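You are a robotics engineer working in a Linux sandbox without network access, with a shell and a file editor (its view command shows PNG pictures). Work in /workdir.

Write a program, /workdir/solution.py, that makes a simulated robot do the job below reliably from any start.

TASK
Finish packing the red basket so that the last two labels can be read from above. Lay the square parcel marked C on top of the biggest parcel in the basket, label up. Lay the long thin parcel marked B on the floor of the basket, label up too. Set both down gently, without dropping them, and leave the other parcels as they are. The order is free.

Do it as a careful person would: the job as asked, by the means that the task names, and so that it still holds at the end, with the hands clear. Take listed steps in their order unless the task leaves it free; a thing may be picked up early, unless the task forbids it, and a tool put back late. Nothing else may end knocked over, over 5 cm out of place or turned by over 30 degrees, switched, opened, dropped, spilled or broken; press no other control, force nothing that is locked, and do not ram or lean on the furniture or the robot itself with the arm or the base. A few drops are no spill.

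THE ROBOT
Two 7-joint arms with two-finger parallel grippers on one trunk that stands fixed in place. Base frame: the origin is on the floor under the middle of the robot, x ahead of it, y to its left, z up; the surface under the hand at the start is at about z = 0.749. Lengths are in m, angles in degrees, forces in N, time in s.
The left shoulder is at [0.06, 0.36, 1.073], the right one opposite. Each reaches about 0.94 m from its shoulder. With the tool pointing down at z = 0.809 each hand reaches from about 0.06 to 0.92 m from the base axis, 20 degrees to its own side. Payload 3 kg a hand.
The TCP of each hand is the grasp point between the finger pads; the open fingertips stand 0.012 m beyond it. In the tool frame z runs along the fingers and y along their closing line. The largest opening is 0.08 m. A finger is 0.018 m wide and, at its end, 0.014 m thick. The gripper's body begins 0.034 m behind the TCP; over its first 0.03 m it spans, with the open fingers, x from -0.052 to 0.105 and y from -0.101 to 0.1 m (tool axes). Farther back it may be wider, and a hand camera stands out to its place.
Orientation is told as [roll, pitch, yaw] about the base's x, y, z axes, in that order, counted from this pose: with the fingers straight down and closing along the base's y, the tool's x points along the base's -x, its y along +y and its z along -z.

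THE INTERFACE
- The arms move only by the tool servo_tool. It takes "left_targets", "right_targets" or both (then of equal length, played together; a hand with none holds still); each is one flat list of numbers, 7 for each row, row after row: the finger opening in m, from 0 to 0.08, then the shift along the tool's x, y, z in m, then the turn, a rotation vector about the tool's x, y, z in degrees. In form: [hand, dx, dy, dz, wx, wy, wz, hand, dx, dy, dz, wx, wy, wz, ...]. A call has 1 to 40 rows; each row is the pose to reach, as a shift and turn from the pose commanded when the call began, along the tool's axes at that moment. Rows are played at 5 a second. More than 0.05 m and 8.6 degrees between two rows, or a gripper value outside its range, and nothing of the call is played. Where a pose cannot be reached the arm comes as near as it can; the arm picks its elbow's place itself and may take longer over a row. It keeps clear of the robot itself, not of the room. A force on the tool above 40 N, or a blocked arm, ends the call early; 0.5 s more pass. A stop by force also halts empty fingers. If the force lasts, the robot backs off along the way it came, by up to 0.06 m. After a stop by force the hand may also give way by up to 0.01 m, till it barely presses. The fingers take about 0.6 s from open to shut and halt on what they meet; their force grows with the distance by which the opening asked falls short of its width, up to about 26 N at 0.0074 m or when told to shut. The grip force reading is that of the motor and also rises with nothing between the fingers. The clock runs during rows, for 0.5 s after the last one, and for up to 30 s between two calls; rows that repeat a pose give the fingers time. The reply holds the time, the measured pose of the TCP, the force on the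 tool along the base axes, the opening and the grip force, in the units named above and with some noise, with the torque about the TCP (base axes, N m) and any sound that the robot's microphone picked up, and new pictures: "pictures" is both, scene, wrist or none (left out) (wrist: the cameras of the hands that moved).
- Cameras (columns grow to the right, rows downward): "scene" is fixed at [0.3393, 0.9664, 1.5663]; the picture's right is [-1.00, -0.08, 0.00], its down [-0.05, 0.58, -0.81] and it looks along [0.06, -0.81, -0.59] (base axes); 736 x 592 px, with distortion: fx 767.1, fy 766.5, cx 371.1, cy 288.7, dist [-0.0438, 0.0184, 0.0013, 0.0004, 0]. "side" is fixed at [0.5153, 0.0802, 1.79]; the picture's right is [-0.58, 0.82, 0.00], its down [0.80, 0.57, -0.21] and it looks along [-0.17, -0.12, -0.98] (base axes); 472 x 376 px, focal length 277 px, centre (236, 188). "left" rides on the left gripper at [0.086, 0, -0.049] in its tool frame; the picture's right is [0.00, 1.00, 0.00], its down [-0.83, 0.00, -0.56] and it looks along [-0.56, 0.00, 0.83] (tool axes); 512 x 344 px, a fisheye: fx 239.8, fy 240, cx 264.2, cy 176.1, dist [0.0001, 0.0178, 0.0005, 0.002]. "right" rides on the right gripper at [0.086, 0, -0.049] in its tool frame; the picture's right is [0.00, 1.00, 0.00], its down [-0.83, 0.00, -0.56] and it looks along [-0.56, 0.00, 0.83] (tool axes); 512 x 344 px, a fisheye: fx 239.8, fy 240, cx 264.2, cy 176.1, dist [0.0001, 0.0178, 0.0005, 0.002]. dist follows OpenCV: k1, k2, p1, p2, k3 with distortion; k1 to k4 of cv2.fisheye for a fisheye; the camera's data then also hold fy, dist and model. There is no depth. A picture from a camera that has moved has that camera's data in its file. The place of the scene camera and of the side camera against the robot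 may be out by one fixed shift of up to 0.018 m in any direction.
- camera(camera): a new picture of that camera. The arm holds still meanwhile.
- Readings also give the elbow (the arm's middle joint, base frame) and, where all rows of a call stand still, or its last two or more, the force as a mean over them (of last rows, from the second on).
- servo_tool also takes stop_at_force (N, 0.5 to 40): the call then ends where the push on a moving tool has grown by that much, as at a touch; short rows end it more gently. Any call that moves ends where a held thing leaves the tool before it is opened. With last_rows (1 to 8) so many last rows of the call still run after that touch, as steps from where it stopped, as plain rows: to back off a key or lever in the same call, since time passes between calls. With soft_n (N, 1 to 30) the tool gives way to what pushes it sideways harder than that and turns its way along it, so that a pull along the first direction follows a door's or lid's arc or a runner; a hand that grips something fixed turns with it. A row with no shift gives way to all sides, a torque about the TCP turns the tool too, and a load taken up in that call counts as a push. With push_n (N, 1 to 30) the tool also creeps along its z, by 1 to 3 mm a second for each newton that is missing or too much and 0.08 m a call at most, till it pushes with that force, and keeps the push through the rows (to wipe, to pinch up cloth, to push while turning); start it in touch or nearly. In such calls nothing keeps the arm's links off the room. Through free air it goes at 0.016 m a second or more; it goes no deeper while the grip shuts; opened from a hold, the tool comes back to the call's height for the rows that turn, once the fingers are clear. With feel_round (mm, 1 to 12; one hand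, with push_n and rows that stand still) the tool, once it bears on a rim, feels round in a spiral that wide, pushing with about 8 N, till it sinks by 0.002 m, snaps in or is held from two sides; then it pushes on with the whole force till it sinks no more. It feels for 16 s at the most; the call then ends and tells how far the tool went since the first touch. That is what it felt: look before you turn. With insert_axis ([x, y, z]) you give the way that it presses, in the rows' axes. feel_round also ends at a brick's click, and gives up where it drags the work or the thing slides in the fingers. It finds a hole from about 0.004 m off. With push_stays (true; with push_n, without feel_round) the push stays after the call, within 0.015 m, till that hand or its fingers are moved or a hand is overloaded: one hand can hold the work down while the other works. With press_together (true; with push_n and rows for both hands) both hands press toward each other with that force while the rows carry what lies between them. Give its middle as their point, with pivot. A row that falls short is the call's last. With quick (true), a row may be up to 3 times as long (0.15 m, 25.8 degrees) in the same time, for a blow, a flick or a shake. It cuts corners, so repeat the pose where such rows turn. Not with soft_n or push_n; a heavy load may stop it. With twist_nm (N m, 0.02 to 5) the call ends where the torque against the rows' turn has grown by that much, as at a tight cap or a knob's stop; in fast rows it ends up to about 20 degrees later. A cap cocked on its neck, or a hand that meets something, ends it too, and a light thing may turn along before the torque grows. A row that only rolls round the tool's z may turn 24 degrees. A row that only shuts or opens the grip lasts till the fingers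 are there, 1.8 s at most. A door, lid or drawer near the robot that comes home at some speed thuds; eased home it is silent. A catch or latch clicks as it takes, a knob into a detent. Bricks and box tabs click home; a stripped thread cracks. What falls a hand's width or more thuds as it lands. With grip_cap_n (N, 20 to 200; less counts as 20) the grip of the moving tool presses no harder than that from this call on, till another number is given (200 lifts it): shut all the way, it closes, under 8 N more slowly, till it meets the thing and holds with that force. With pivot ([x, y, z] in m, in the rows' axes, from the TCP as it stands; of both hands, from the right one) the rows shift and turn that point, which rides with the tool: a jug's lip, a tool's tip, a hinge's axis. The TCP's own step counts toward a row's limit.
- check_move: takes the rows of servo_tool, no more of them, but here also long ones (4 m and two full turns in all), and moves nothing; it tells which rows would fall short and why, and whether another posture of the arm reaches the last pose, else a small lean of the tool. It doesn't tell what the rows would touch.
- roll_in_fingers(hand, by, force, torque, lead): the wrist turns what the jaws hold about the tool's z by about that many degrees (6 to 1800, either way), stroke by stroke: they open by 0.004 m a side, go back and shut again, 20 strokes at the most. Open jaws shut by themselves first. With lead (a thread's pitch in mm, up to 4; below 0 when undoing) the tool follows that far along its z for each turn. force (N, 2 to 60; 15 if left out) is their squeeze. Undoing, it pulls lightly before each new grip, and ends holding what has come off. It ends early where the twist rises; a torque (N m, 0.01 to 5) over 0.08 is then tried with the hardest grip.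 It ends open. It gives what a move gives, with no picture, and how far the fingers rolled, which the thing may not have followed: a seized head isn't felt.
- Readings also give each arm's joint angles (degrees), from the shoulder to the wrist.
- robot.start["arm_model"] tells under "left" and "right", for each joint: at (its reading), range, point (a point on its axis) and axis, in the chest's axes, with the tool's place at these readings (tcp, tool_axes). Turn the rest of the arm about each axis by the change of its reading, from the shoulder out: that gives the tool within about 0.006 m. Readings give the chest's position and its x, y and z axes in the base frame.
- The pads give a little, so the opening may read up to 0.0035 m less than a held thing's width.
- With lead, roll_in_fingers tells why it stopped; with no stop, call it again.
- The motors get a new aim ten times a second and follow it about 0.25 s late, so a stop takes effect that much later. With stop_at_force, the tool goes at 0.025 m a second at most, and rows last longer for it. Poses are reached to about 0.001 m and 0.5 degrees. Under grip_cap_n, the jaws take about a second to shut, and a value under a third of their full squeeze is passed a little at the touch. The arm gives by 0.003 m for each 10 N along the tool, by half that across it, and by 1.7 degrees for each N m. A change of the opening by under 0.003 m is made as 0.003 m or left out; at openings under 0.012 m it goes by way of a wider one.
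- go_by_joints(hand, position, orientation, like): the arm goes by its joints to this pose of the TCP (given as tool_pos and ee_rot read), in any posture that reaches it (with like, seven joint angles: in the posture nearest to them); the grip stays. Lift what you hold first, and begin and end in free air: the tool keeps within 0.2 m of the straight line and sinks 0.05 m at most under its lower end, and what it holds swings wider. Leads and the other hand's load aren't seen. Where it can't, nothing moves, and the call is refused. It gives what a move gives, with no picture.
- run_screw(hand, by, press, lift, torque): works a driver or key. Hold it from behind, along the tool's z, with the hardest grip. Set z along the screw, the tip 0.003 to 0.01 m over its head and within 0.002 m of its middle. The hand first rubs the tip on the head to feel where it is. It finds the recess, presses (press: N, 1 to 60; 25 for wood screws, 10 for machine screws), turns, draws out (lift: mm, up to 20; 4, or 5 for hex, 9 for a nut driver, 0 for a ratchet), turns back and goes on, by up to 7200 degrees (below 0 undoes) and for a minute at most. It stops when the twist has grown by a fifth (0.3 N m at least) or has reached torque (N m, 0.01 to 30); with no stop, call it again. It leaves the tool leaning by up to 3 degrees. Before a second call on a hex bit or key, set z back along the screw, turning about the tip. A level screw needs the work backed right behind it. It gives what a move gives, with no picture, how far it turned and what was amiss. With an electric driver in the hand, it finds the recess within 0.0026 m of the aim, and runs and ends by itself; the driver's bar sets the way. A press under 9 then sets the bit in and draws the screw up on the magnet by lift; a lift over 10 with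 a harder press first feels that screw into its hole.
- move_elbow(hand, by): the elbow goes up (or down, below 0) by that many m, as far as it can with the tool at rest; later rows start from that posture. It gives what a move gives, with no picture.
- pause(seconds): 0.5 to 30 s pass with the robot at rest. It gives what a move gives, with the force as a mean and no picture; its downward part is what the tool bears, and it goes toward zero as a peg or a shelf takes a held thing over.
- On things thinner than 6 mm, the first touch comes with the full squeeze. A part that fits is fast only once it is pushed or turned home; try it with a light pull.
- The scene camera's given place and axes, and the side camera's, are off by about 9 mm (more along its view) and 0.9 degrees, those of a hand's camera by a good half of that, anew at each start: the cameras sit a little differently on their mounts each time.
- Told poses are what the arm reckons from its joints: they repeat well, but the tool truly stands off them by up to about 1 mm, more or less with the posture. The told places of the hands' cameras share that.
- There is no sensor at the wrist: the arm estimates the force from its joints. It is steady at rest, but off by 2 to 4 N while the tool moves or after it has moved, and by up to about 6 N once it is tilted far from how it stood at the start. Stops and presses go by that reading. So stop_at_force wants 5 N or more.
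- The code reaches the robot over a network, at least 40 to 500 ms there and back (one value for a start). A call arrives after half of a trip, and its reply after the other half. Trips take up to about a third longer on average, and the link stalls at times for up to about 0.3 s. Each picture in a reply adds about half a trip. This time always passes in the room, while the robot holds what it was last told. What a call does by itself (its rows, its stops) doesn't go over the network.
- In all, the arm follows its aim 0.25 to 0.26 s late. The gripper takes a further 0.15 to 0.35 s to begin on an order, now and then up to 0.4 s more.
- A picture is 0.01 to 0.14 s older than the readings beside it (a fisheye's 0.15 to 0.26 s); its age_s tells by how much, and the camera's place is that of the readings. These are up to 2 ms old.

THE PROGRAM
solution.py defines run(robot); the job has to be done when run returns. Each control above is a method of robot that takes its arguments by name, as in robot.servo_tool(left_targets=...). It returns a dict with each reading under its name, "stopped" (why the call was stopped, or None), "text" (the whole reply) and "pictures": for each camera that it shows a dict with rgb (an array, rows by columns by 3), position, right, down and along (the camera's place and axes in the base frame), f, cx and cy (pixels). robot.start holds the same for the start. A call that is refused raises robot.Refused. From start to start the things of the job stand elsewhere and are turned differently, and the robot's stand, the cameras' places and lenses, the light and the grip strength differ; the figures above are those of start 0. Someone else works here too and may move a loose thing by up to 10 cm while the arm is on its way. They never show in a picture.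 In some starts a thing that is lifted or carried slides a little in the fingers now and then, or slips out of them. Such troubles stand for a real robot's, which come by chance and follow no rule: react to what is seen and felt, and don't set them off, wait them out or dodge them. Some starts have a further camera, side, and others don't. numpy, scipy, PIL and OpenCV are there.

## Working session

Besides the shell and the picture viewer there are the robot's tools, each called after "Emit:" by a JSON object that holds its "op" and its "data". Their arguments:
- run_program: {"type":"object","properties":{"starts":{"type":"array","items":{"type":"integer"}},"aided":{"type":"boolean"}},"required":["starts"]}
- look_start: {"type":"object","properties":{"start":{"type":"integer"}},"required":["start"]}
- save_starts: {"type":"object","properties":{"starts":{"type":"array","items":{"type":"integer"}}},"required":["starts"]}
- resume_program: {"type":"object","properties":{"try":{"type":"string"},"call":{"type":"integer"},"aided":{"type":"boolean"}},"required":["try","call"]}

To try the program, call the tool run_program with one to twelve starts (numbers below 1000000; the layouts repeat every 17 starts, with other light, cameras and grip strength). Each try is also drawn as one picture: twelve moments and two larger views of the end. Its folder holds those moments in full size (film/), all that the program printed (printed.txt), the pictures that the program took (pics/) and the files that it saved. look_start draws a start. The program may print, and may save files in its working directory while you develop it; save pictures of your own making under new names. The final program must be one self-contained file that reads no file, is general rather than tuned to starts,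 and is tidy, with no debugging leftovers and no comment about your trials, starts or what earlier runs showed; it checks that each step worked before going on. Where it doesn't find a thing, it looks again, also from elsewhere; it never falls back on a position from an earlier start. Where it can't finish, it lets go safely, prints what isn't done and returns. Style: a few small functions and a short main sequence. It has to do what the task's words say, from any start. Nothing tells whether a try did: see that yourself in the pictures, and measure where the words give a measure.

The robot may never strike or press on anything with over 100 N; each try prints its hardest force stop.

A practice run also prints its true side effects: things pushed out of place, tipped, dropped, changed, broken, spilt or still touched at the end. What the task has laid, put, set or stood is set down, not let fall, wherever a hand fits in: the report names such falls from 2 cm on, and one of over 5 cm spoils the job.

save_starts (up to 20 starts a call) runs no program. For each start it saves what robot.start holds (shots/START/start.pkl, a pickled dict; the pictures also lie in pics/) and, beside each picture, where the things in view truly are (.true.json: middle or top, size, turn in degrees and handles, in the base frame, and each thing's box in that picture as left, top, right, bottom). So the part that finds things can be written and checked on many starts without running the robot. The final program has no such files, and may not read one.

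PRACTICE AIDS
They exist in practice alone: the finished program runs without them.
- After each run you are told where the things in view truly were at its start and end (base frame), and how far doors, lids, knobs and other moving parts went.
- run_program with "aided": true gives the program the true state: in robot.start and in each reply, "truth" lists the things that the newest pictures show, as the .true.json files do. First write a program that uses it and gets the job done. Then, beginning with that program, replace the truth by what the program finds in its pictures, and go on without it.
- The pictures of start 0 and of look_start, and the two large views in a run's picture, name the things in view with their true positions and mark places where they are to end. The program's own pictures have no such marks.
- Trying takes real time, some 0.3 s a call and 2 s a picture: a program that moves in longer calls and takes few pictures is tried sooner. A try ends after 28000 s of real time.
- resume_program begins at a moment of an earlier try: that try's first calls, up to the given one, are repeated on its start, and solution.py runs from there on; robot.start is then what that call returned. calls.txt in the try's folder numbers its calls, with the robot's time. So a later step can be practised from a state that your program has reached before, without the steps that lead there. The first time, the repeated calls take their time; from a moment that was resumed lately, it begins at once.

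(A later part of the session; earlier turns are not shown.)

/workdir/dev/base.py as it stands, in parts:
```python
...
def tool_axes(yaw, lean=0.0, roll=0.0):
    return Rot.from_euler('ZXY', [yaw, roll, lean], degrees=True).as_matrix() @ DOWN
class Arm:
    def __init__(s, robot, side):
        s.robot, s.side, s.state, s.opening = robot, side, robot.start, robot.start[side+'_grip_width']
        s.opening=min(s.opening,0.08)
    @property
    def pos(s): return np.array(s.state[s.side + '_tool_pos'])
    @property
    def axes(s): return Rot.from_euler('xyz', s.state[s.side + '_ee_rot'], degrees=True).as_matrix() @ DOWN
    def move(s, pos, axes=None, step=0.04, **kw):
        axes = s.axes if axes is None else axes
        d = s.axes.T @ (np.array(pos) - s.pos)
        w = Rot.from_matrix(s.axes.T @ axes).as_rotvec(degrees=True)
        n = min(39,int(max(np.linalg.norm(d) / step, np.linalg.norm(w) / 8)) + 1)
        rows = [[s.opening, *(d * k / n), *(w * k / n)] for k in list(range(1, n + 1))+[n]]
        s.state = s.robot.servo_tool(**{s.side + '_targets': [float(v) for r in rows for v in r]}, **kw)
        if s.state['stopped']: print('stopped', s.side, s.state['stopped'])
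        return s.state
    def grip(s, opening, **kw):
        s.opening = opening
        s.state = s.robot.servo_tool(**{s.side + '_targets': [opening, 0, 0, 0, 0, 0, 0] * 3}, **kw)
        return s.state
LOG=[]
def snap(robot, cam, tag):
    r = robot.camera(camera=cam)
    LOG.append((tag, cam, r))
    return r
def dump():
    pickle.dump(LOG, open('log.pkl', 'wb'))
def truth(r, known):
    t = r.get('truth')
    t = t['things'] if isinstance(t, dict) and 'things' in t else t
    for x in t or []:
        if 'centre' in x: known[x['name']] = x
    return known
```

View /tmp/m.png

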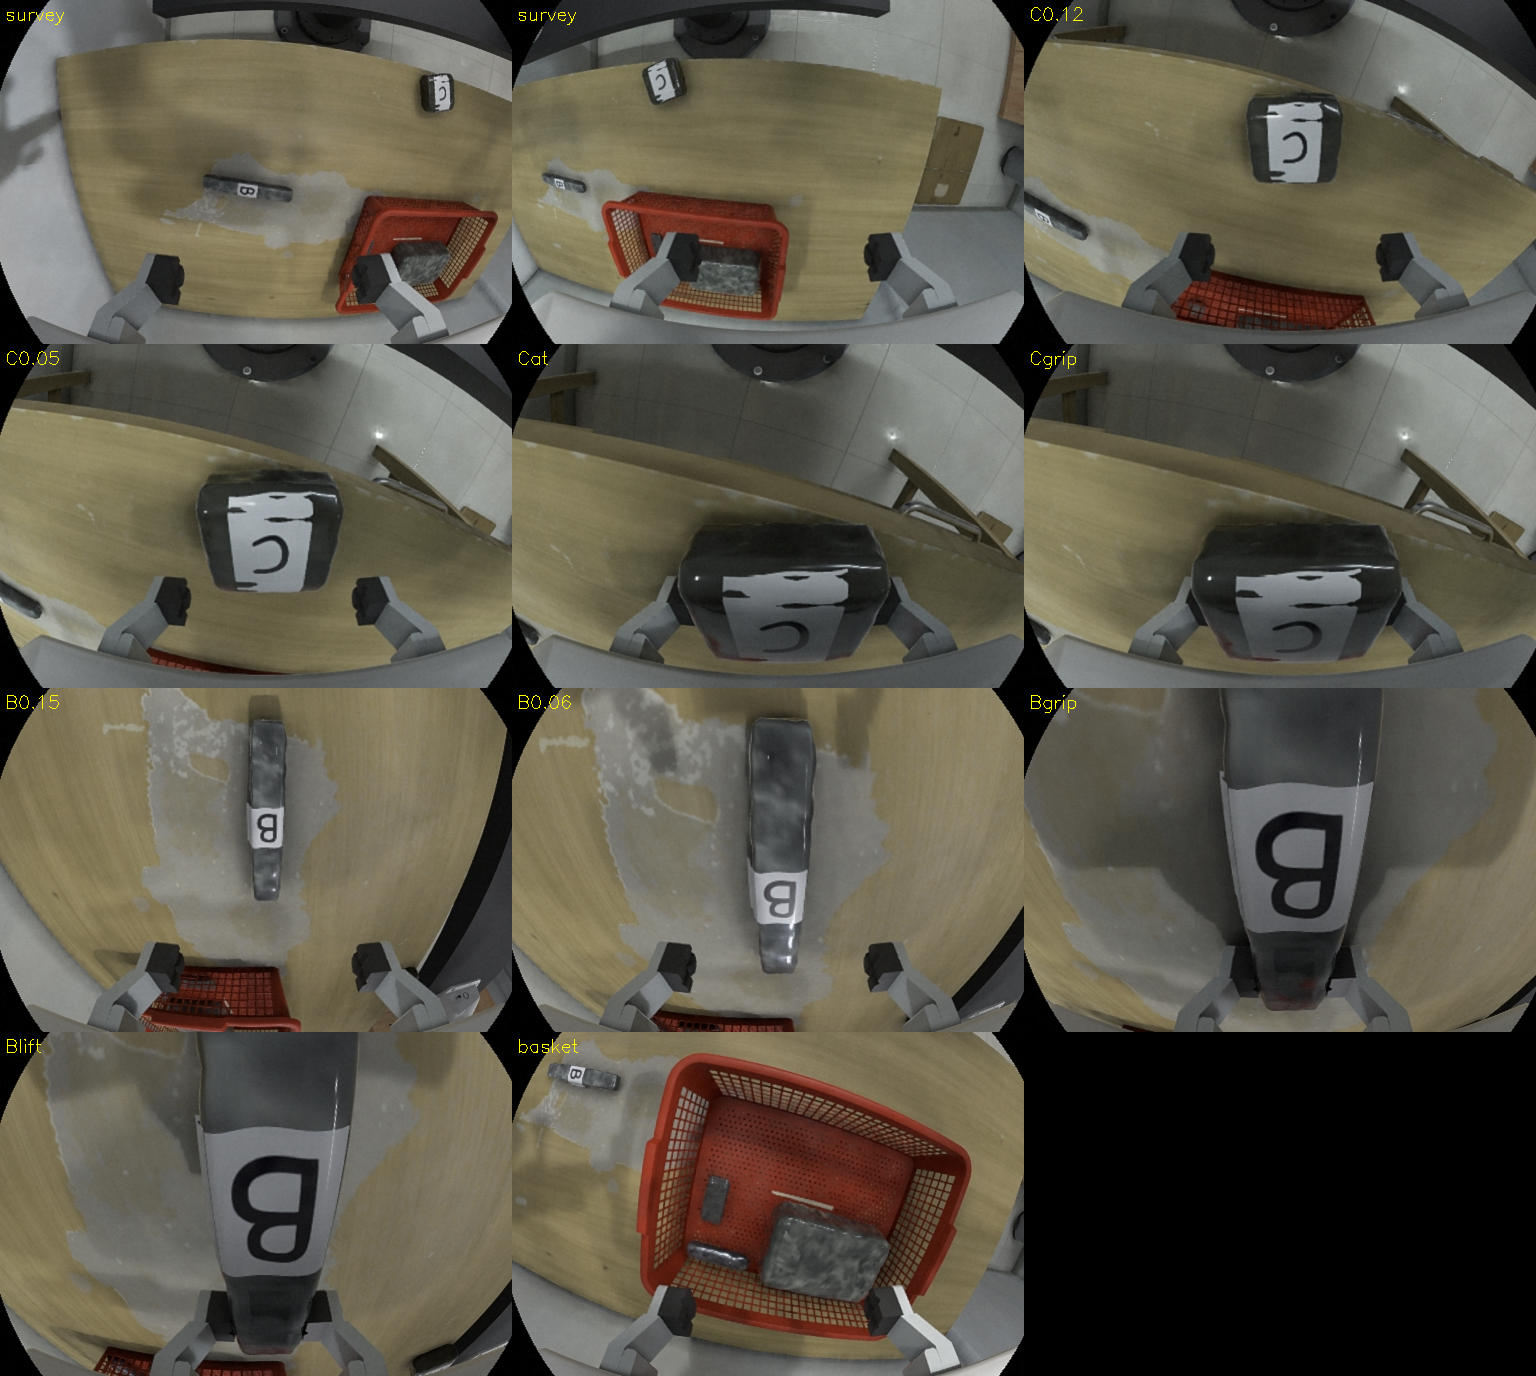

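View /tmp/m2.png

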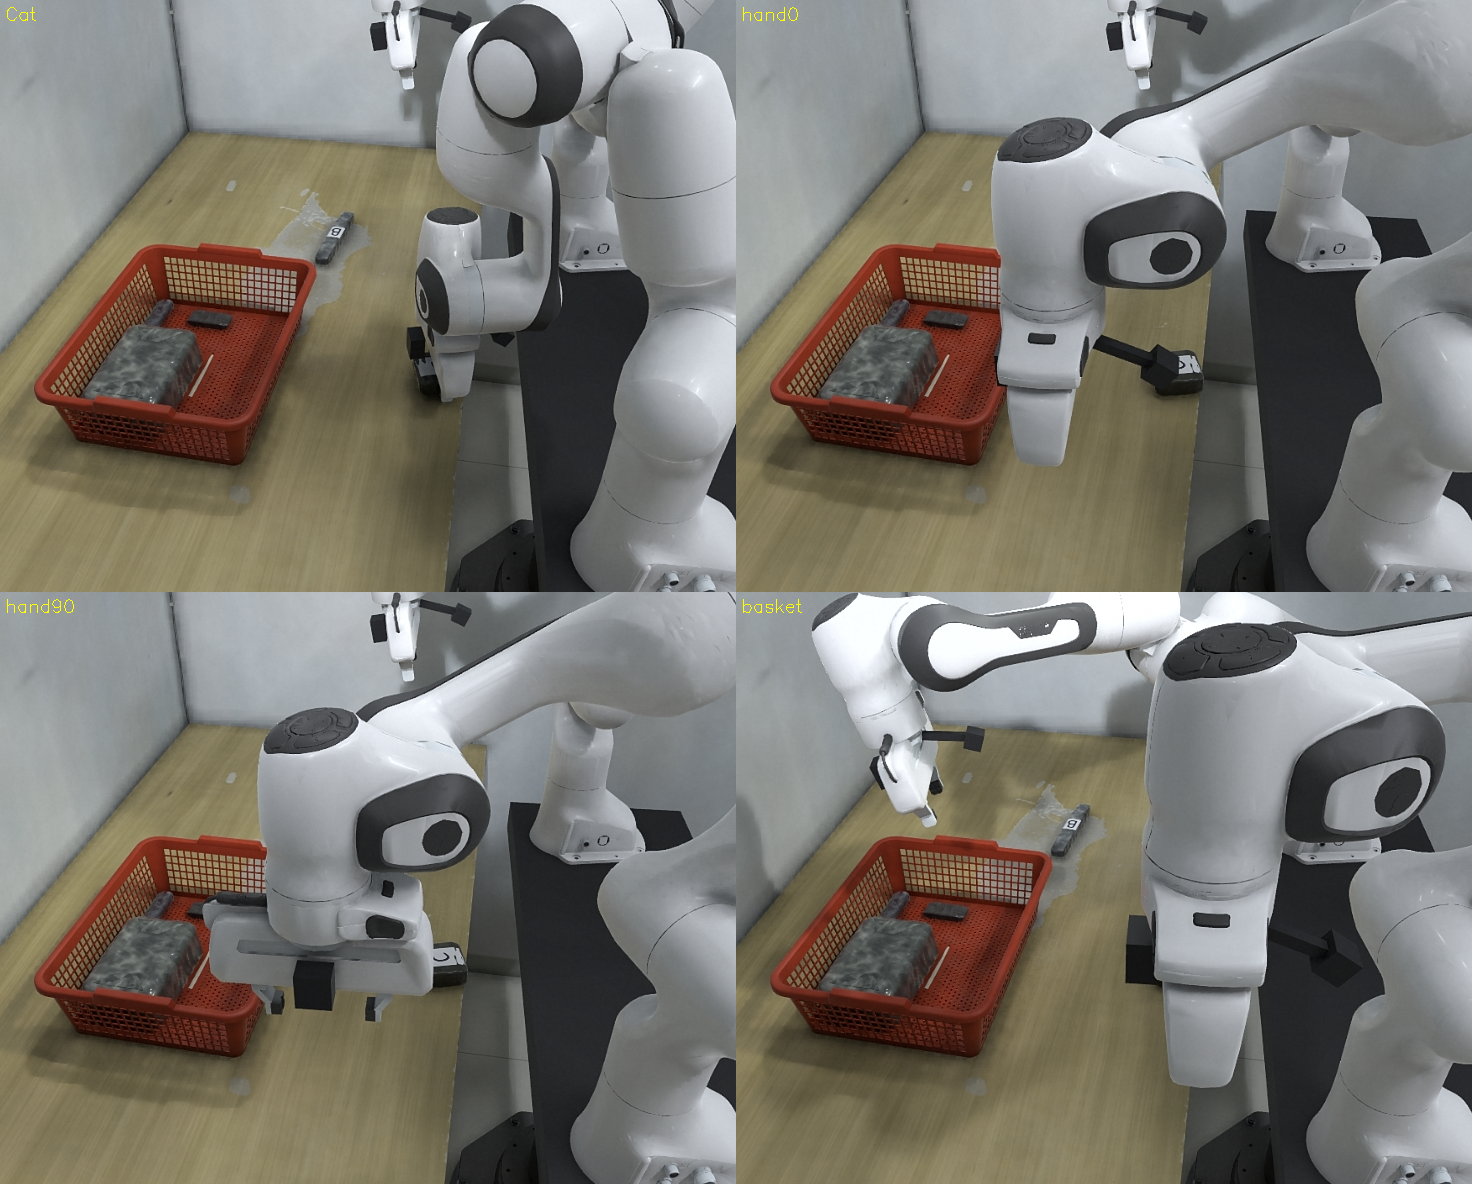

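```bash
cd /workdir; cat > dev/geo.py <<'E'
import numpy as np, cv2, pickle, json, glob
from scipy.spatial.transform import Rotation as Rot
DOWN = np.diag([-1.0, 1.0, -1.0])
def project(pic, P):
    c = (np.asarray(P,float) - pic['position']) @ np.array([pic['right'], pic['down'], pic['along']]).T
    x,y,z = c[...,0],c[...,1],c[...,2]
    k = pic.get('dist')
    if pic.get('model')=='fisheye':
        r = np.hypot(x,y)+1e-9; t=np.arctan2(r,z); t2=t*t
        s = t*(1+t2*(k[0]+t2*(k[1]+t2*(k[2]+t2*k[3]))))/r
        x,y=x*s,y*s
    else:
        x,y=x/z,y/z
        if k is not None:
            r2=x*x+y*y; g=1+r2*(k[0]+r2*(k[1]+r2*k[4]))
            x,y=x*g+2*k[2]*x*y+k[3]*(r2+2*x*x), y*g+k[2]*(r2+2*y*y)+2*k[3]*x*y
    return np.stack([pic['f']*x+pic['cx'], pic.get('fy',pic['f'])*y+pic['cy']],-1)
def load(s):
    th={}
    for f in glob.glob(f'shots/{s}/pics/*.true.json'):
        for t in json.load(open(f))['things']:
            if 'centre' in t: th[t['name']]=t
    return pickle.load(open(f'shots/{s}/start.pkl','rb')),th
E
cat > /tmp/a.py <<'E'
import sys; sys.path.insert(0,'dev')
from geo import *
ims=[]
for s in range(17):
    d,th=load(s)
    for c in ('left','right'):
        p=d['pictures'][c]; R=Rot.from_euler('xyz',d[c+'_ee_rot'],degrees=True).as_matrix()@DOWN; t=np.array(d[c+'_tool_pos'])
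        print(s,c,(R.T@(p['position']-t)).round(4),(R.T@p['along']).round(3),(R.T@p['right']).round(3),p['f'],p['fy'],p['cx'],p['cy'],p['dist'],p['rgb'].shape)
        im=cv2.resize(p['rgb'][200:,60:460,::-1],None,fx=1,fy=1)
        for q in [(0.009,0.04,0.012),(0.009,-0.04,0.012),(0.009,0.04,-0.006),(0.009,-0.04,-0.006)]:
            u=project(p,t+R@q)-[60,200]; cv2.circle(im,tuple(u.round().astype(int)),2,(0,255,0),-1)
        ims.append(im)
ims+= [0*ims[0]]*2
cv2.imwrite('/tmp/m.png',np.vstack([np.hstack(ims[i:i+4]) for i in range(0,36,4)]))
E
python3 /tmp/a.py
```

```text
0 left [ 0.0859  0.0003 -0.0486] [-0.563 -0.     0.826] [-0.001  1.    -0.   ] 239.8 240.0 264.2 176.1 [0.0001 0.0178 0.0005 0.002 ] (344, 512, 3)
0 right [ 0.0871  0.0007 -0.0491] [-0.563 -0.001  0.827] [-0.001  1.     0.001] 239.8 240.0 264.2 176.1 [0.0001 0.0178 0.0005 0.002 ] (344, 512, 3)
1 left [ 0.0856  0.0003 -0.0487] [-0.562  0.001  0.827] [ 0.     1.    -0.001] 239.8 240.0 264.2 176.1 [0.0001 0.0178 0.0005 0.002 ] (344, 512, 3)
1 right [ 0.087   0.0009 -0.049 ] [-0.562  0.     0.827] [ 0.001  1.    -0.   ] 239.8 240.0 264.2 176.1 [0.0001 0.0178 0.0005 0.002 ] (344, 512, 3)
2 left [ 0.0857  0.0001 -0.0489] [-0.562  0.     0.827] [0. 1. 0.] 239.8 240.0 264.2 176.1 [0.0001 0.0178 0.0005 0.002 ] (344, 512, 3)
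2 right [ 0.0871  0.0009 -0.0495] [-0.562  0.001  0.827] [ 0.     1.    -0.001] 239.8 240.0 264.2 176.1 [0.0001 0.0178 0.0005 0.002 ] (344, 512, 3)
3 left [ 0.086   0.     -0.0487] [-0.562 -0.     0.827] [0.    1.    0.001] 239.8 240.0 264.2 176.1 [0.0001 0.0178 0.0005 0.002 ] (344, 512, 3)
3 right [ 0.087   0.001  -0.0493] [-0.562 -0.     0.827] [0. 1. 0.] 239.8 240.0 264.2 176.1 [0.0001 0.0178 0.0005 0.002 ] (344, 512, 3)
4 left [ 0.0858 -0.0002 -0.0485] [-0.563  0.001  0.826] [ 0.001  1.    -0.001] 239.8 240.0 264.2 176.1 [0.0001 0.0178 0.0005 0.002 ] (344, 512, 3)
4 right [ 0.0874  0.0012 -0.0491] [-0.562  0.001  0.827] [-0.     1.    -0.001] 239.8 240.0 264.2 176.1 [0.0001 0.0178 0.0005 0.002 ] (344, 512, 3)
5 left [ 0.086  -0.0001 -0.0484] [-0.563  0.     0.827] [-0.001  1.    -0.001] 239.8 240.0 264.2 176.1 [0.0001 0.0178 0.0005 0.002 ] (344, 512, 3)
5 right [ 0.0871  0.0011 -0.0493] [-0.563  0.001  0.826] [ 0.     1.    -0.001] 239.8 240.0 264.2 176.1 [0.0001 0.0178 0.0005 0.002 ] (344, 512, 3)
6 left [ 0.0857  0.0001 -0.0487] [-0.562 -0.     0.827] [-0.001  1.    -0.   ] 239.8 240.0 264.2 176.1 [0.0001 0.0178 0.0005 0.002 ] (344, 512, 3)
6 right [ 0.0868  0.0009 -0.0492] [-0.562  0.     0.828] [-0.001  1.    -0.001] 239.8 240.0 264.2 176.1 [0.0001 0.0178 0.0005 0.002 ] (344, 512, 3)
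7 left [ 0.0859 -0.0001 -0.0485] [-0.562  0.002  0.828] [ 0.002  1.    -0.001] 239.8 240.0 264.2 176.1 [0.0001 0.0178 0.0005 0.002 ] (344, 512, 3)
7 right [ 0.0871  0.0009 -0.0493] [-0.562  0.     0.827] [ 0.  1. -0.] 239.8 240.0 264.2 176.1 [0.0001 0.0178 0.0005 0.002 ] (344, 512, 3)
8 left [ 0.0862  0.0002 -0.0488] [-0.563 -0.001  0.827] [-0.002  1.     0.   ] 239.8 240.0 264.2 176.1 [0.0001 0.0178 0.0005 0.002 ] (344, 512, 3)
8 right [ 0.0869  0.0013 -0.0491] [-0.563 -0.001  0.827] [-0.  1.  0.] 239.8 240.0 264.2 176.1 [0.0001 0.0178 0.0005 0.002 ] (344, 512, 3)
9 left [ 0.0859 -0.0002 -0.049 ] [-0.562 -0.     0.827] [0. 1. 0.] 239.8 240.0 264.2 176.1 [0.0001 0.0178 0.0005 0.002 ] (344, 512, 3)
9 right [ 0.0871  0.0009 -0.049 ] [-0.562  0.     0.827] [-0.  1. -0.] 239.8 240.0 264.2 176.1 [0.0001 0.0178 0.0005 0.002 ] (344, 512, 3)
10 left [ 0.0858  0.0001 -0.0489] [-0.563  0.     0.826] [-0.001  1.    -0.001] 239.8 240.0 264.2 176.1 [0.0001 0.0178 0.0005 0.002 ] (344, 512, 3)
10 right [ 0.087   0.0011 -0.049 ] [-0.563 -0.     0.826] [-0.001  1.    -0.   ] 239.8 240.0 264.2 176.1 [0.0001 0.0178 0.0005 0.002 ] (344, 512, 3)
11 left [ 0.0857 -0.0001 -0.0488] [-0.562 -0.001  0.827] [-0.     1.     0.001] 239.8 240.0 264.2 176.1 [0.0001 0.0178 0.0005 0.002 ] (344, 512, 3)
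11 right [ 0.0871  0.0008 -0.0491] [-0.563 -0.001  0.827] [-0.     1.     0.001] 239.8 240.0 264.2 176.1 [0.0001 0.0178 0.0005 0.002 ] (344, 512, 3)
12 left [ 0.0859 -0.0003 -0.0484] [-0.564  0.     0.826] [0. 1. 0.] 239.8 240.0 264.2 176.1 [0.0001 0.0178 0.0005 0.002 ] (344, 512, 3)
12 right [ 0.0871  0.0009 -0.0493] [-0.563  0.     0.826] [0.001 1.    0.   ] 239.8 240.0 264.2 176.1 [0.0001 0.0178 0.0005 0.002 ] (344, 512, 3)
13 left [ 0.0856 -0.0002 -0.0488] [-0.562 -0.001  0.827] [-0.001  1.     0.   ] 239.8 240.0 264.2 176.1 [0.0001 0.0178 0.0005 0.002 ] (344, 512, 3)
13 right [ 0.0873  0.0008 -0.0493] [-0.563 -0.001  0.826] [-0.001  1.     0.001] 239.8 240.0 264.2 176.1 [0.0001 0.0178 0.0005 0.002 ] (344, 512, 3)
14 left [ 0.0861 -0.0002 -0.0488] [-0.562  0.     0.827] [-0.     1.    -0.001] 239.8 240.0 264.2 176.1 [0.0001 0.0178 0.0005 0.002 ] (344, 512, 3)
14 right [ 0.0873  0.001  -0.0494] [-0.563 -0.     0.826] [0.    1.    0.001] 239.8 240.0 264.2 176.1 [0.0001 0.0178 0.0005 0.002 ] (344, 512, 3)
15 left [ 0.0854 -0.0001 -0.0486] [-0.562  0.001  0.827] [-0.     1.    -0.002] 239.8 240.0 264.2 176.1 [0.0001 0.0178 0.0005 0.002 ] (344, 512, 3)
15 right [ 0.0873  0.0012 -0.0489] [-0.563  0.001  0.826] [-0.001  1.    -0.002] 239.8 240.0 264.2 176.1 [0.0001 0.0178 0.0005 0.002 ] (344, 512, 3)
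16 left [ 0.0859  0.     -0.0487] [-0.562 -0.     0.827] [0.001 1.    0.001] 239.8 240.0 264.2 176.1 [0.0001 0.0178 0.0005 0.002 ] (344, 512, 3)
16 right [ 0.0868  0.0012 -0.0492] [-0.561 -0.     0.828] [0.001 1.    0.001] 239.8 240.0 264.2 176.1 [0.0001 0.0178 0.0005 0.002 ] (344, 512, 3)
```

View /tmp/m.png

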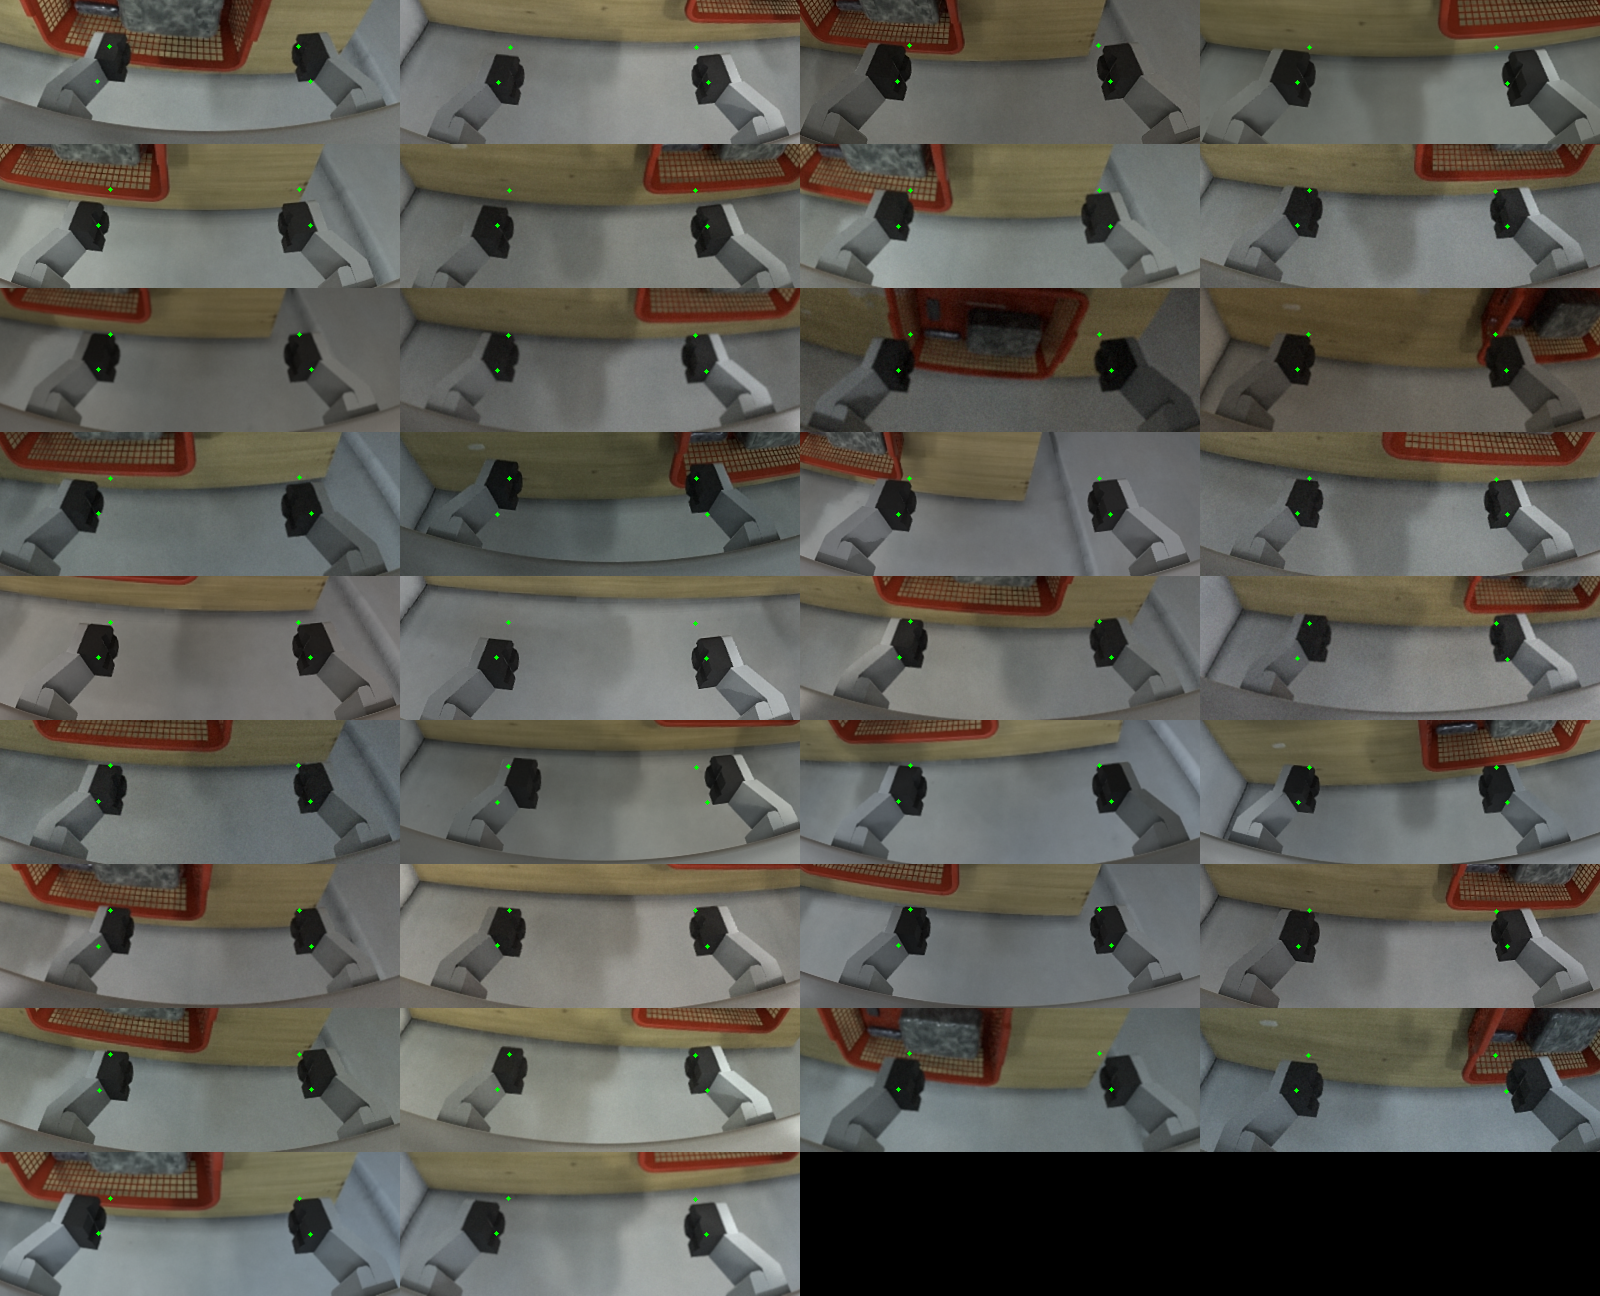

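```bash
cd /workdir; cat > /tmp/a.py <<'E'
import sys; sys.path.insert(0,'dev')
from geo import *
d,th=load(9); im=d['pictures']['scene']['rgb'][250:560,70:400,::-1]
a=cv2.resize(im,None,fx=2.6,fy=2.6,interpolation=cv2.INTER_CUBIC)
im=d['pictures']['scene']['rgb'][0:310,240:500,::-1]
b=cv2.resize(im,None,fx=2.6,fy=2.6,interpolation=cv2.INTER_CUBIC)
cv2.imwrite('/tmp/m.png',np.clip(np.hstack([a*1.5,b]),0,255).astype(np.uint8))
L=pickle.load(open('runs/002_start0/log.pkl','rb'))
cv2.imwrite('/tmp/m2.png',cv2.resize(L[-2][2]['pictures']['right']['rgb'][...,::-1],None,fx=3,fy=3,interpolation=cv2.INTER_CUBIC))
E
python3 /tmp/a.py
```

```text
(no output)
```

View /tmp/m.png

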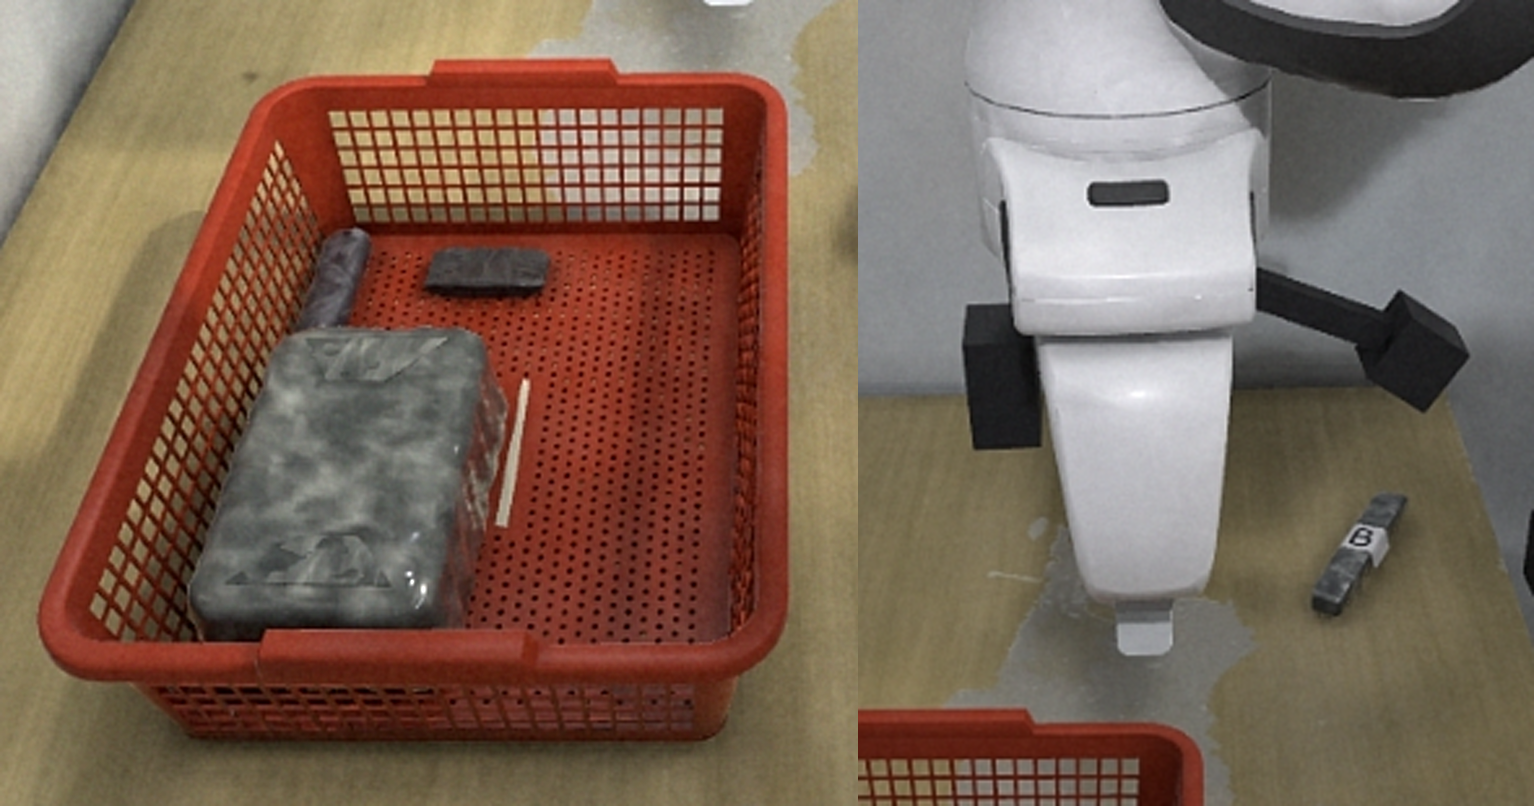

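View /tmp/m2.png

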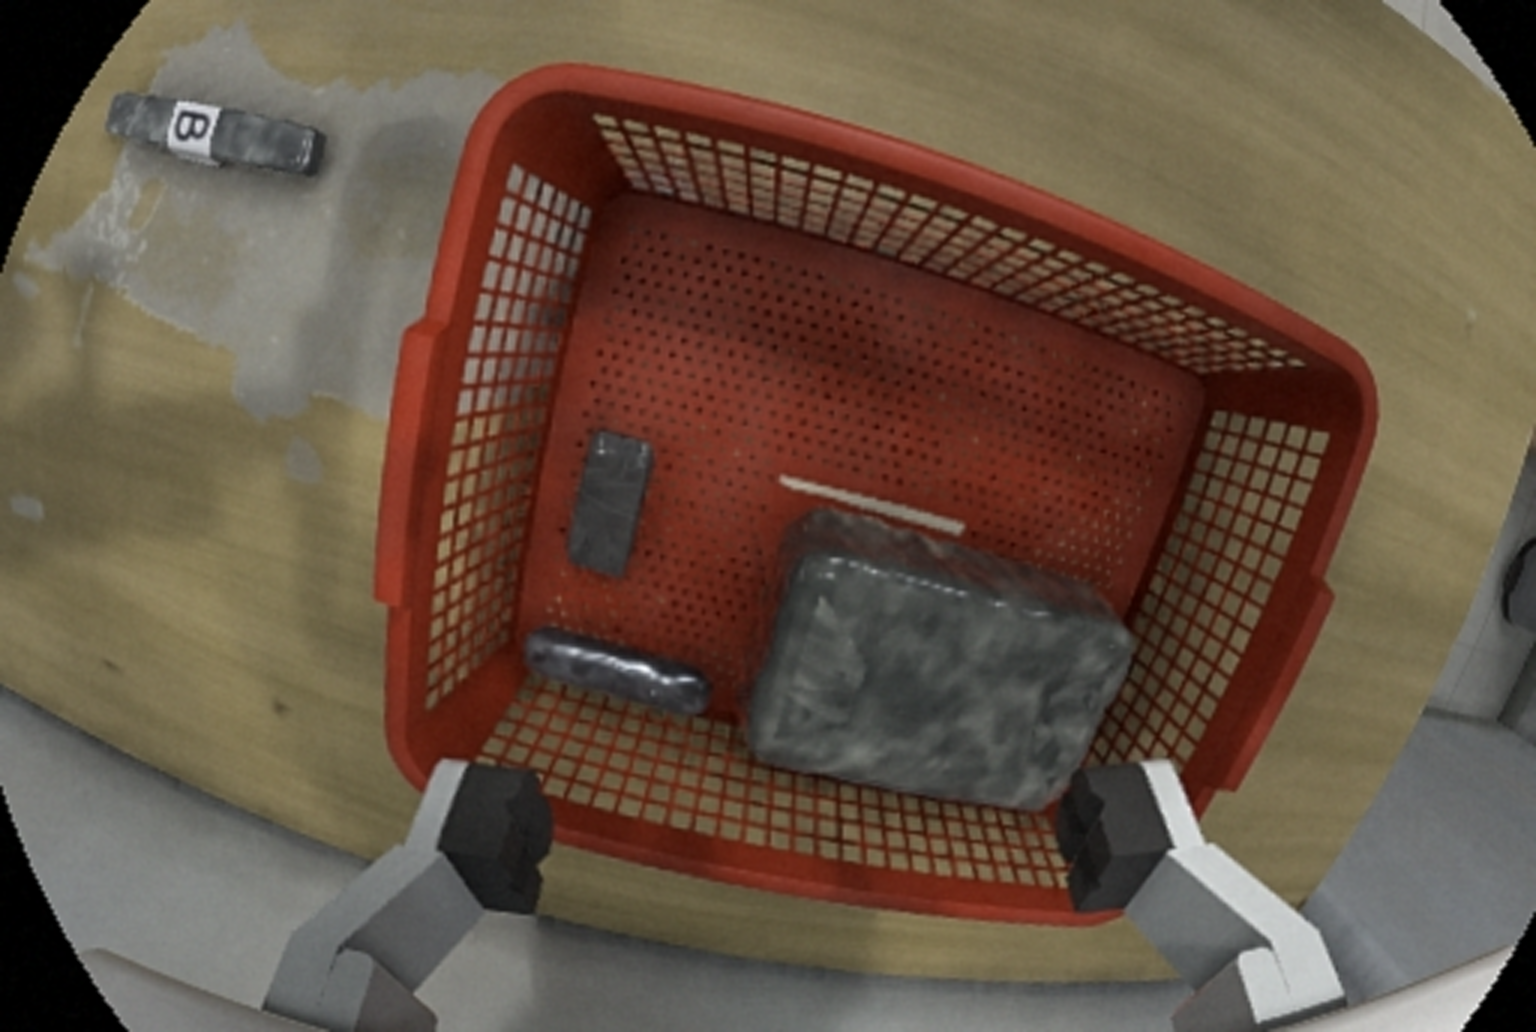

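```bash
cd /workdir; python3 - <<'E'
s=open('dev/base.py').read()
s=s.replace("""        if s.state['stopped']: print('stopped', s.side, s.state['stopped'])
""","""        if s.state['stopped']: print('stopped', s.side, s.state['stopped'])
        e=np.linalg.norm(s.pos-pos); a=np.degrees(Rot.from_matrix(s.axes.T@axes).magnitude())
        if e>0.003 or a>1: print('SHORT',s.side,np.round(pos,3),round(e,4),round(a,1),s.state[s.side+'_joint angles'],[l for l in s.state['text'].split('\\n') if not l.startswith(('left_','right_','chest','time'))])
""")
s=s.replace("""    LOG.append((tag, cam, r))
""","""    LOG.append((tag, cam, r))
    r['state']={k:v for k,v in ARMS[cam].state.items() if k!='pictures'} if cam in ARMS else None
""").replace("        s.opening=min(s.opening,0.08)\n","        s.opening=min(s.opening,0.08); ARMS[side]=s\n").replace("class Arm:","ARMS={}\nclass Arm:")
open('dev/base.py','w').write(s)
E
cat > dev/e2.py <<'E'
CAM=np.array([0.086,0,-0.049])
def view(A, cam_pos, yaw, lean, tag, roll=0):
    ax=tool_axes(yaw,lean,roll)
    A.move(np.array(cam_pos)-ax@CAM, ax)
    return snap(A.robot,A.side,tag)
def run(robot):
    K = truth(robot.start, {})
    L, R = Arm(robot, 'left'), Arm(robot, 'right')
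    R.move([0.36,-0.30,1.12], tool_axes(0,10)); truth(snap(robot,'right','survey'),K)
    L.move([0.36,0.30,1.12], tool_axes(0,10)); truth(snap(robot,'left','survey'),K)
    b=np.array(K['big parcel']['centre'])-[0.06,0.05,0]; b[2]=K['big parcel']['foot_top_z'][0]-0.004
    L.move([0.33,0.5,1.12], tool_axes(0,0))
    for A,sg,name in ((R,-1,'thin stick parcel'),(L,1,'square parcel')):
        view(A,b+[-0.12,0,0.40],0,15,'bk1')
        view(A,b+[-0.03,0,0.36],0,15,'bk2')
        view(A,b+[-0.05,0.12*sg,0.36],-60*sg,10,'bk3')
        view(A,b+[-0.05,0.05*sg,0.36],-90*sg,25,'bk4')
        view(A,b+[-0.12,-0.05*sg,0.36],50*sg,0,'bk5')
        view(A,b+[-0.08,0,0.28],0,0,'bk6')
        c=K[name]; p=np.array(c['centre']); yaw=(c['yaw']+90)%180-90
        A.move(p+[0,0,0.22],tool_axes(yaw)); snap(robot,A.side,'p22')
        A.move(p+[0,0,0.14],tool_axes(yaw)); snap(robot,A.side,'p14')
        A.move(p+[0,0,0.09],tool_axes(yaw)); snap(robot,A.side,'p09')
        A.move(p+[0,0,0.25])
        A.move([0.33,0.5*sg,1.12], tool_axes(0,0))
    LOG.append(('K','',K))
    dump()
E
cat dev/base.py dev/e2.py > solution.py
```

```text
(no output)
```

Emit:
{"op": "run_program", "data": {"starts": [0,5,6,13], "aided": true}}

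```text
start 0: the program ran to its end; ended at 73 s after 45 calls; force stops 0; side effects: none; picture: runs/003_start0/film.png
truly, at the start (base frame, m): square parcel middle [0.303, 0.067, 0.765], turned -167.0 degrees; big parcel middle [0.748, 0.141, 0.785], turned -96.0 degrees; thin stick parcel middle [0.517, -0.316, 0.761], turned -100.0 degrees; red basket top [0.683, 0.093, 0.753], turned -95.0 degrees; red basket middle [0.683, 0.093, 0.809], turned -95.0 degrees; tiny parcel middle [0.696, -0.034, 0.76], turned -6.0 degrees; short roll parcel middle [0.785, -0.021, 0.764], turned -96.0 degrees
truly, at the end (base frame, m): square parcel middle [0.303, 0.067, 0.765], turned -167.0 degrees; big parcel middle [0.748, 0.141, 0.785], turned -96.0 degrees; thin stick parcel middle [0.517, -0.316, 0.761], turned -100.0 degrees; red basket top [0.683, 0.093, 0.753], turned -95.0 degrees
truly, parts that move: left drawer of the table slides from 0 (shut) to 310 (open) mm: 0 at the start, 0 to 0 on the way, 0 at the end
SHORT right [0.638 0.091 1.079] 0.0068 0.2 [30.9, 58.4, 15.2, 25.2, -3.3, 108.7, 39.6] ['right hand out of reach, approached as far as the arm can: row 13 (row 13: the arm is stretched; short by 0.007 m and 0.0 degrees)', "right joints allow a turn about the tool's z of: [80.0, -250.0]"]
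SHORT right [0.728 0.091 1.039] 0.1027 0.3 [30.8, 58.0, 15.2, 26.0, -3.2, 108.3, 39.5] ['right hand out of reach, approached as far as the arm can: row 1 (row 1: the arm is stretched; short by 0.034 m and 0.0 degrees)', "right joints allow a turn about the tool's z of: [80.0, -250.0]"]
SHORT right [0.638 0.098 1.028] 0.0306 13.5 [38.8, 60.7, 4.4, 27.4, -16.5, 106.3, -39.0] ['right hand out of reach, approached as far as the arm can: row 4 (row 4: the arm is stretched; short by 0.015 m and 7.0 degrees)', "right joints allow a turn about the tool's z of: [160.0, -170.0]"]

start 5: the program ran to its end; ended at 58 s after 45 calls; force stops 0; side effects: none; picture: runs/003_start5/film.png
truly, at the start (base frame, m): square parcel middle [0.432, 0.032, 0.758], turned 132.0 degrees; big parcel middle [0.727, 0.041, 0.778], turned -98.0 degrees; thin stick parcel middle [0.334, -0.498, 0.754], turned -136.0 degrees; red basket top [0.66, -0.004, 0.746], turned -98.0 degrees; tiny parcel middle [0.667, -0.131, 0.753], turned -9.0 degrees
truly, at the end (base frame, m): square parcel middle [0.432, 0.032, 0.758], turned 132.0 degrees; big parcel middle [0.727, 0.041, 0.778], turned -98.0 degrees; thin stick parcel middle [0.334, -0.498, 0.754], turned -136.0 degrees; red basket top [0.66, -0.004, 0.746], turned -98.0 degrees
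SHORT right [ 0.334 -0.498  0.974] 0.0034 0.2 [-10.7, -38.8, -18.7, 168.8, -15.2, 49.5, -59.3] ["right joints allow a turn about the tool's z of: [240.0, -180.0]"]
SHORT left [ 0.707 -0.009  1.032] 0.0143 0.2 [30.7, 61.4, -10.0, 25.3, 15.7, 106.9, 27.5] ['left hand out of reach, approached as far as the arm can: row 3 (row 3: the arm is stretched; short by 0.014 m and 0.0 degrees)', "left joints allow a turn about the tool's z of: [240.0, -90.0]"]

start 6: the program ran to its end; ended at 76 s after 45 calls; force stops 0; side effects: none; picture: runs/003_start6/film.png
truly, at the start (base frame, m): square parcel middle [0.316, 0.335, 0.771], turned 49.0 degrees; big parcel middle [0.737, 0.111, 0.791], turned -88.0 degrees; thin stick parcel middle [0.396, -0.405, 0.767], turned -163.0 degrees; red basket top [0.679, 0.055, 0.759], turned -87.0 degrees; red basket middle [0.679, 0.055, 0.815], turned -87.0 degrees; tiny parcel middle [0.709, -0.069, 0.766], turned 2.0 degrees; short roll parcel middle [0.796, -0.044, 0.77], turned -88.0 degrees
truly, at the end (base frame, m): square parcel middle [0.316, 0.335, 0.771], turned 49.0 degrees; big parcel middle [0.737, 0.111, 0.791], turned -88.0 degrees; thin stick parcel middle [0.396, -0.405, 0.767], turned -163.0 degrees; red basket top [0.679, 0.055, 0.759], turned -87.0 degrees
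SHORT right [0.717 0.061 1.045] 0.071 0.3 [28.7, 58.7, 14.9, 25.6, -3.5, 108.6, 37.1] ['right hand out of reach, approached as far as the arm can: row 1 (row 1: the arm is stretched; short by 0.005 m and 0.0 degrees)', "right joints allow a turn about the tool's z of: [80.0, -250.0]"]
SHORT left [0.316 0.335 0.911] 0.0262 0.2 [53.7, -71.0, -62.8, 173.7, -60.9, 73.9, 96.9] ["left hand out of reach, approached as far as the arm can: row 3 (row 3: the arm would meet the robot's body; short by 0.026 m and 0.0 degrees)", "left joints allow a turn about the tool's z of: [0.0, -20.0]"]
SHORT left [0.316 0.335 0.861] 0.0761 0.1 [53.7, -71.0, -62.8, 173.7, -60.9, 73.9, 96.9] ["left hand out of reach, approached as far as the arm can: row 1 (row 1: the arm would meet the robot's body; short by 0.038 m and 0.0 degrees)", "left joints allow a turn about the tool's z of: [0.0, -20.0]"]

start 13: the program ran to its end; ended at 71 s after 45 calls; force stops 0; side effects: none; picture: runs/003_start13/film.png
truly, at the start (base frame, m): square parcel middle [0.339, 0.099, 0.769], turned -174.0 degrees; big parcel middle [0.723, 0.093, 0.789], turned -97.0 degrees; thin stick parcel middle [0.524, -0.194, 0.765], turned -16.0 degrees; red basket top [0.657, 0.047, 0.757], turned -96.0 degrees; red basket middle [0.657, 0.047, 0.813], turned -96.0 degrees; tiny parcel middle [0.667, -0.081, 0.764], turned -7.0 degrees
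truly, at the end (base frame, m): square parcel middle [0.339, 0.099, 0.769], turned -174.0 degrees; big parcel middle [0.723, 0.093, 0.789], turned -97.0 degrees; thin stick parcel middle [0.524, -0.194, 0.765], turned -16.0 degrees; red basket top [0.657, 0.047, 0.757], turned -96.0 degrees
truly, parts that move: left drawer of the table slides from 0 (shut) to 310 (open) mm: 0 at the start, 0 to 0 on the way, 0 at the end
SHORT right [0.703 0.043 1.043] 0.0372 0.2 [26.0, 57.8, 16.3, 30.0, -5.2, 105.6, 35.3] ['right hand out of reach, approached as far as the arm can: row 2 (row 2: the arm is stretched; short by 0.005 m and 0.0 degrees)', "right joints allow a turn about the tool's z of: [80.0, -250.0]"]
```

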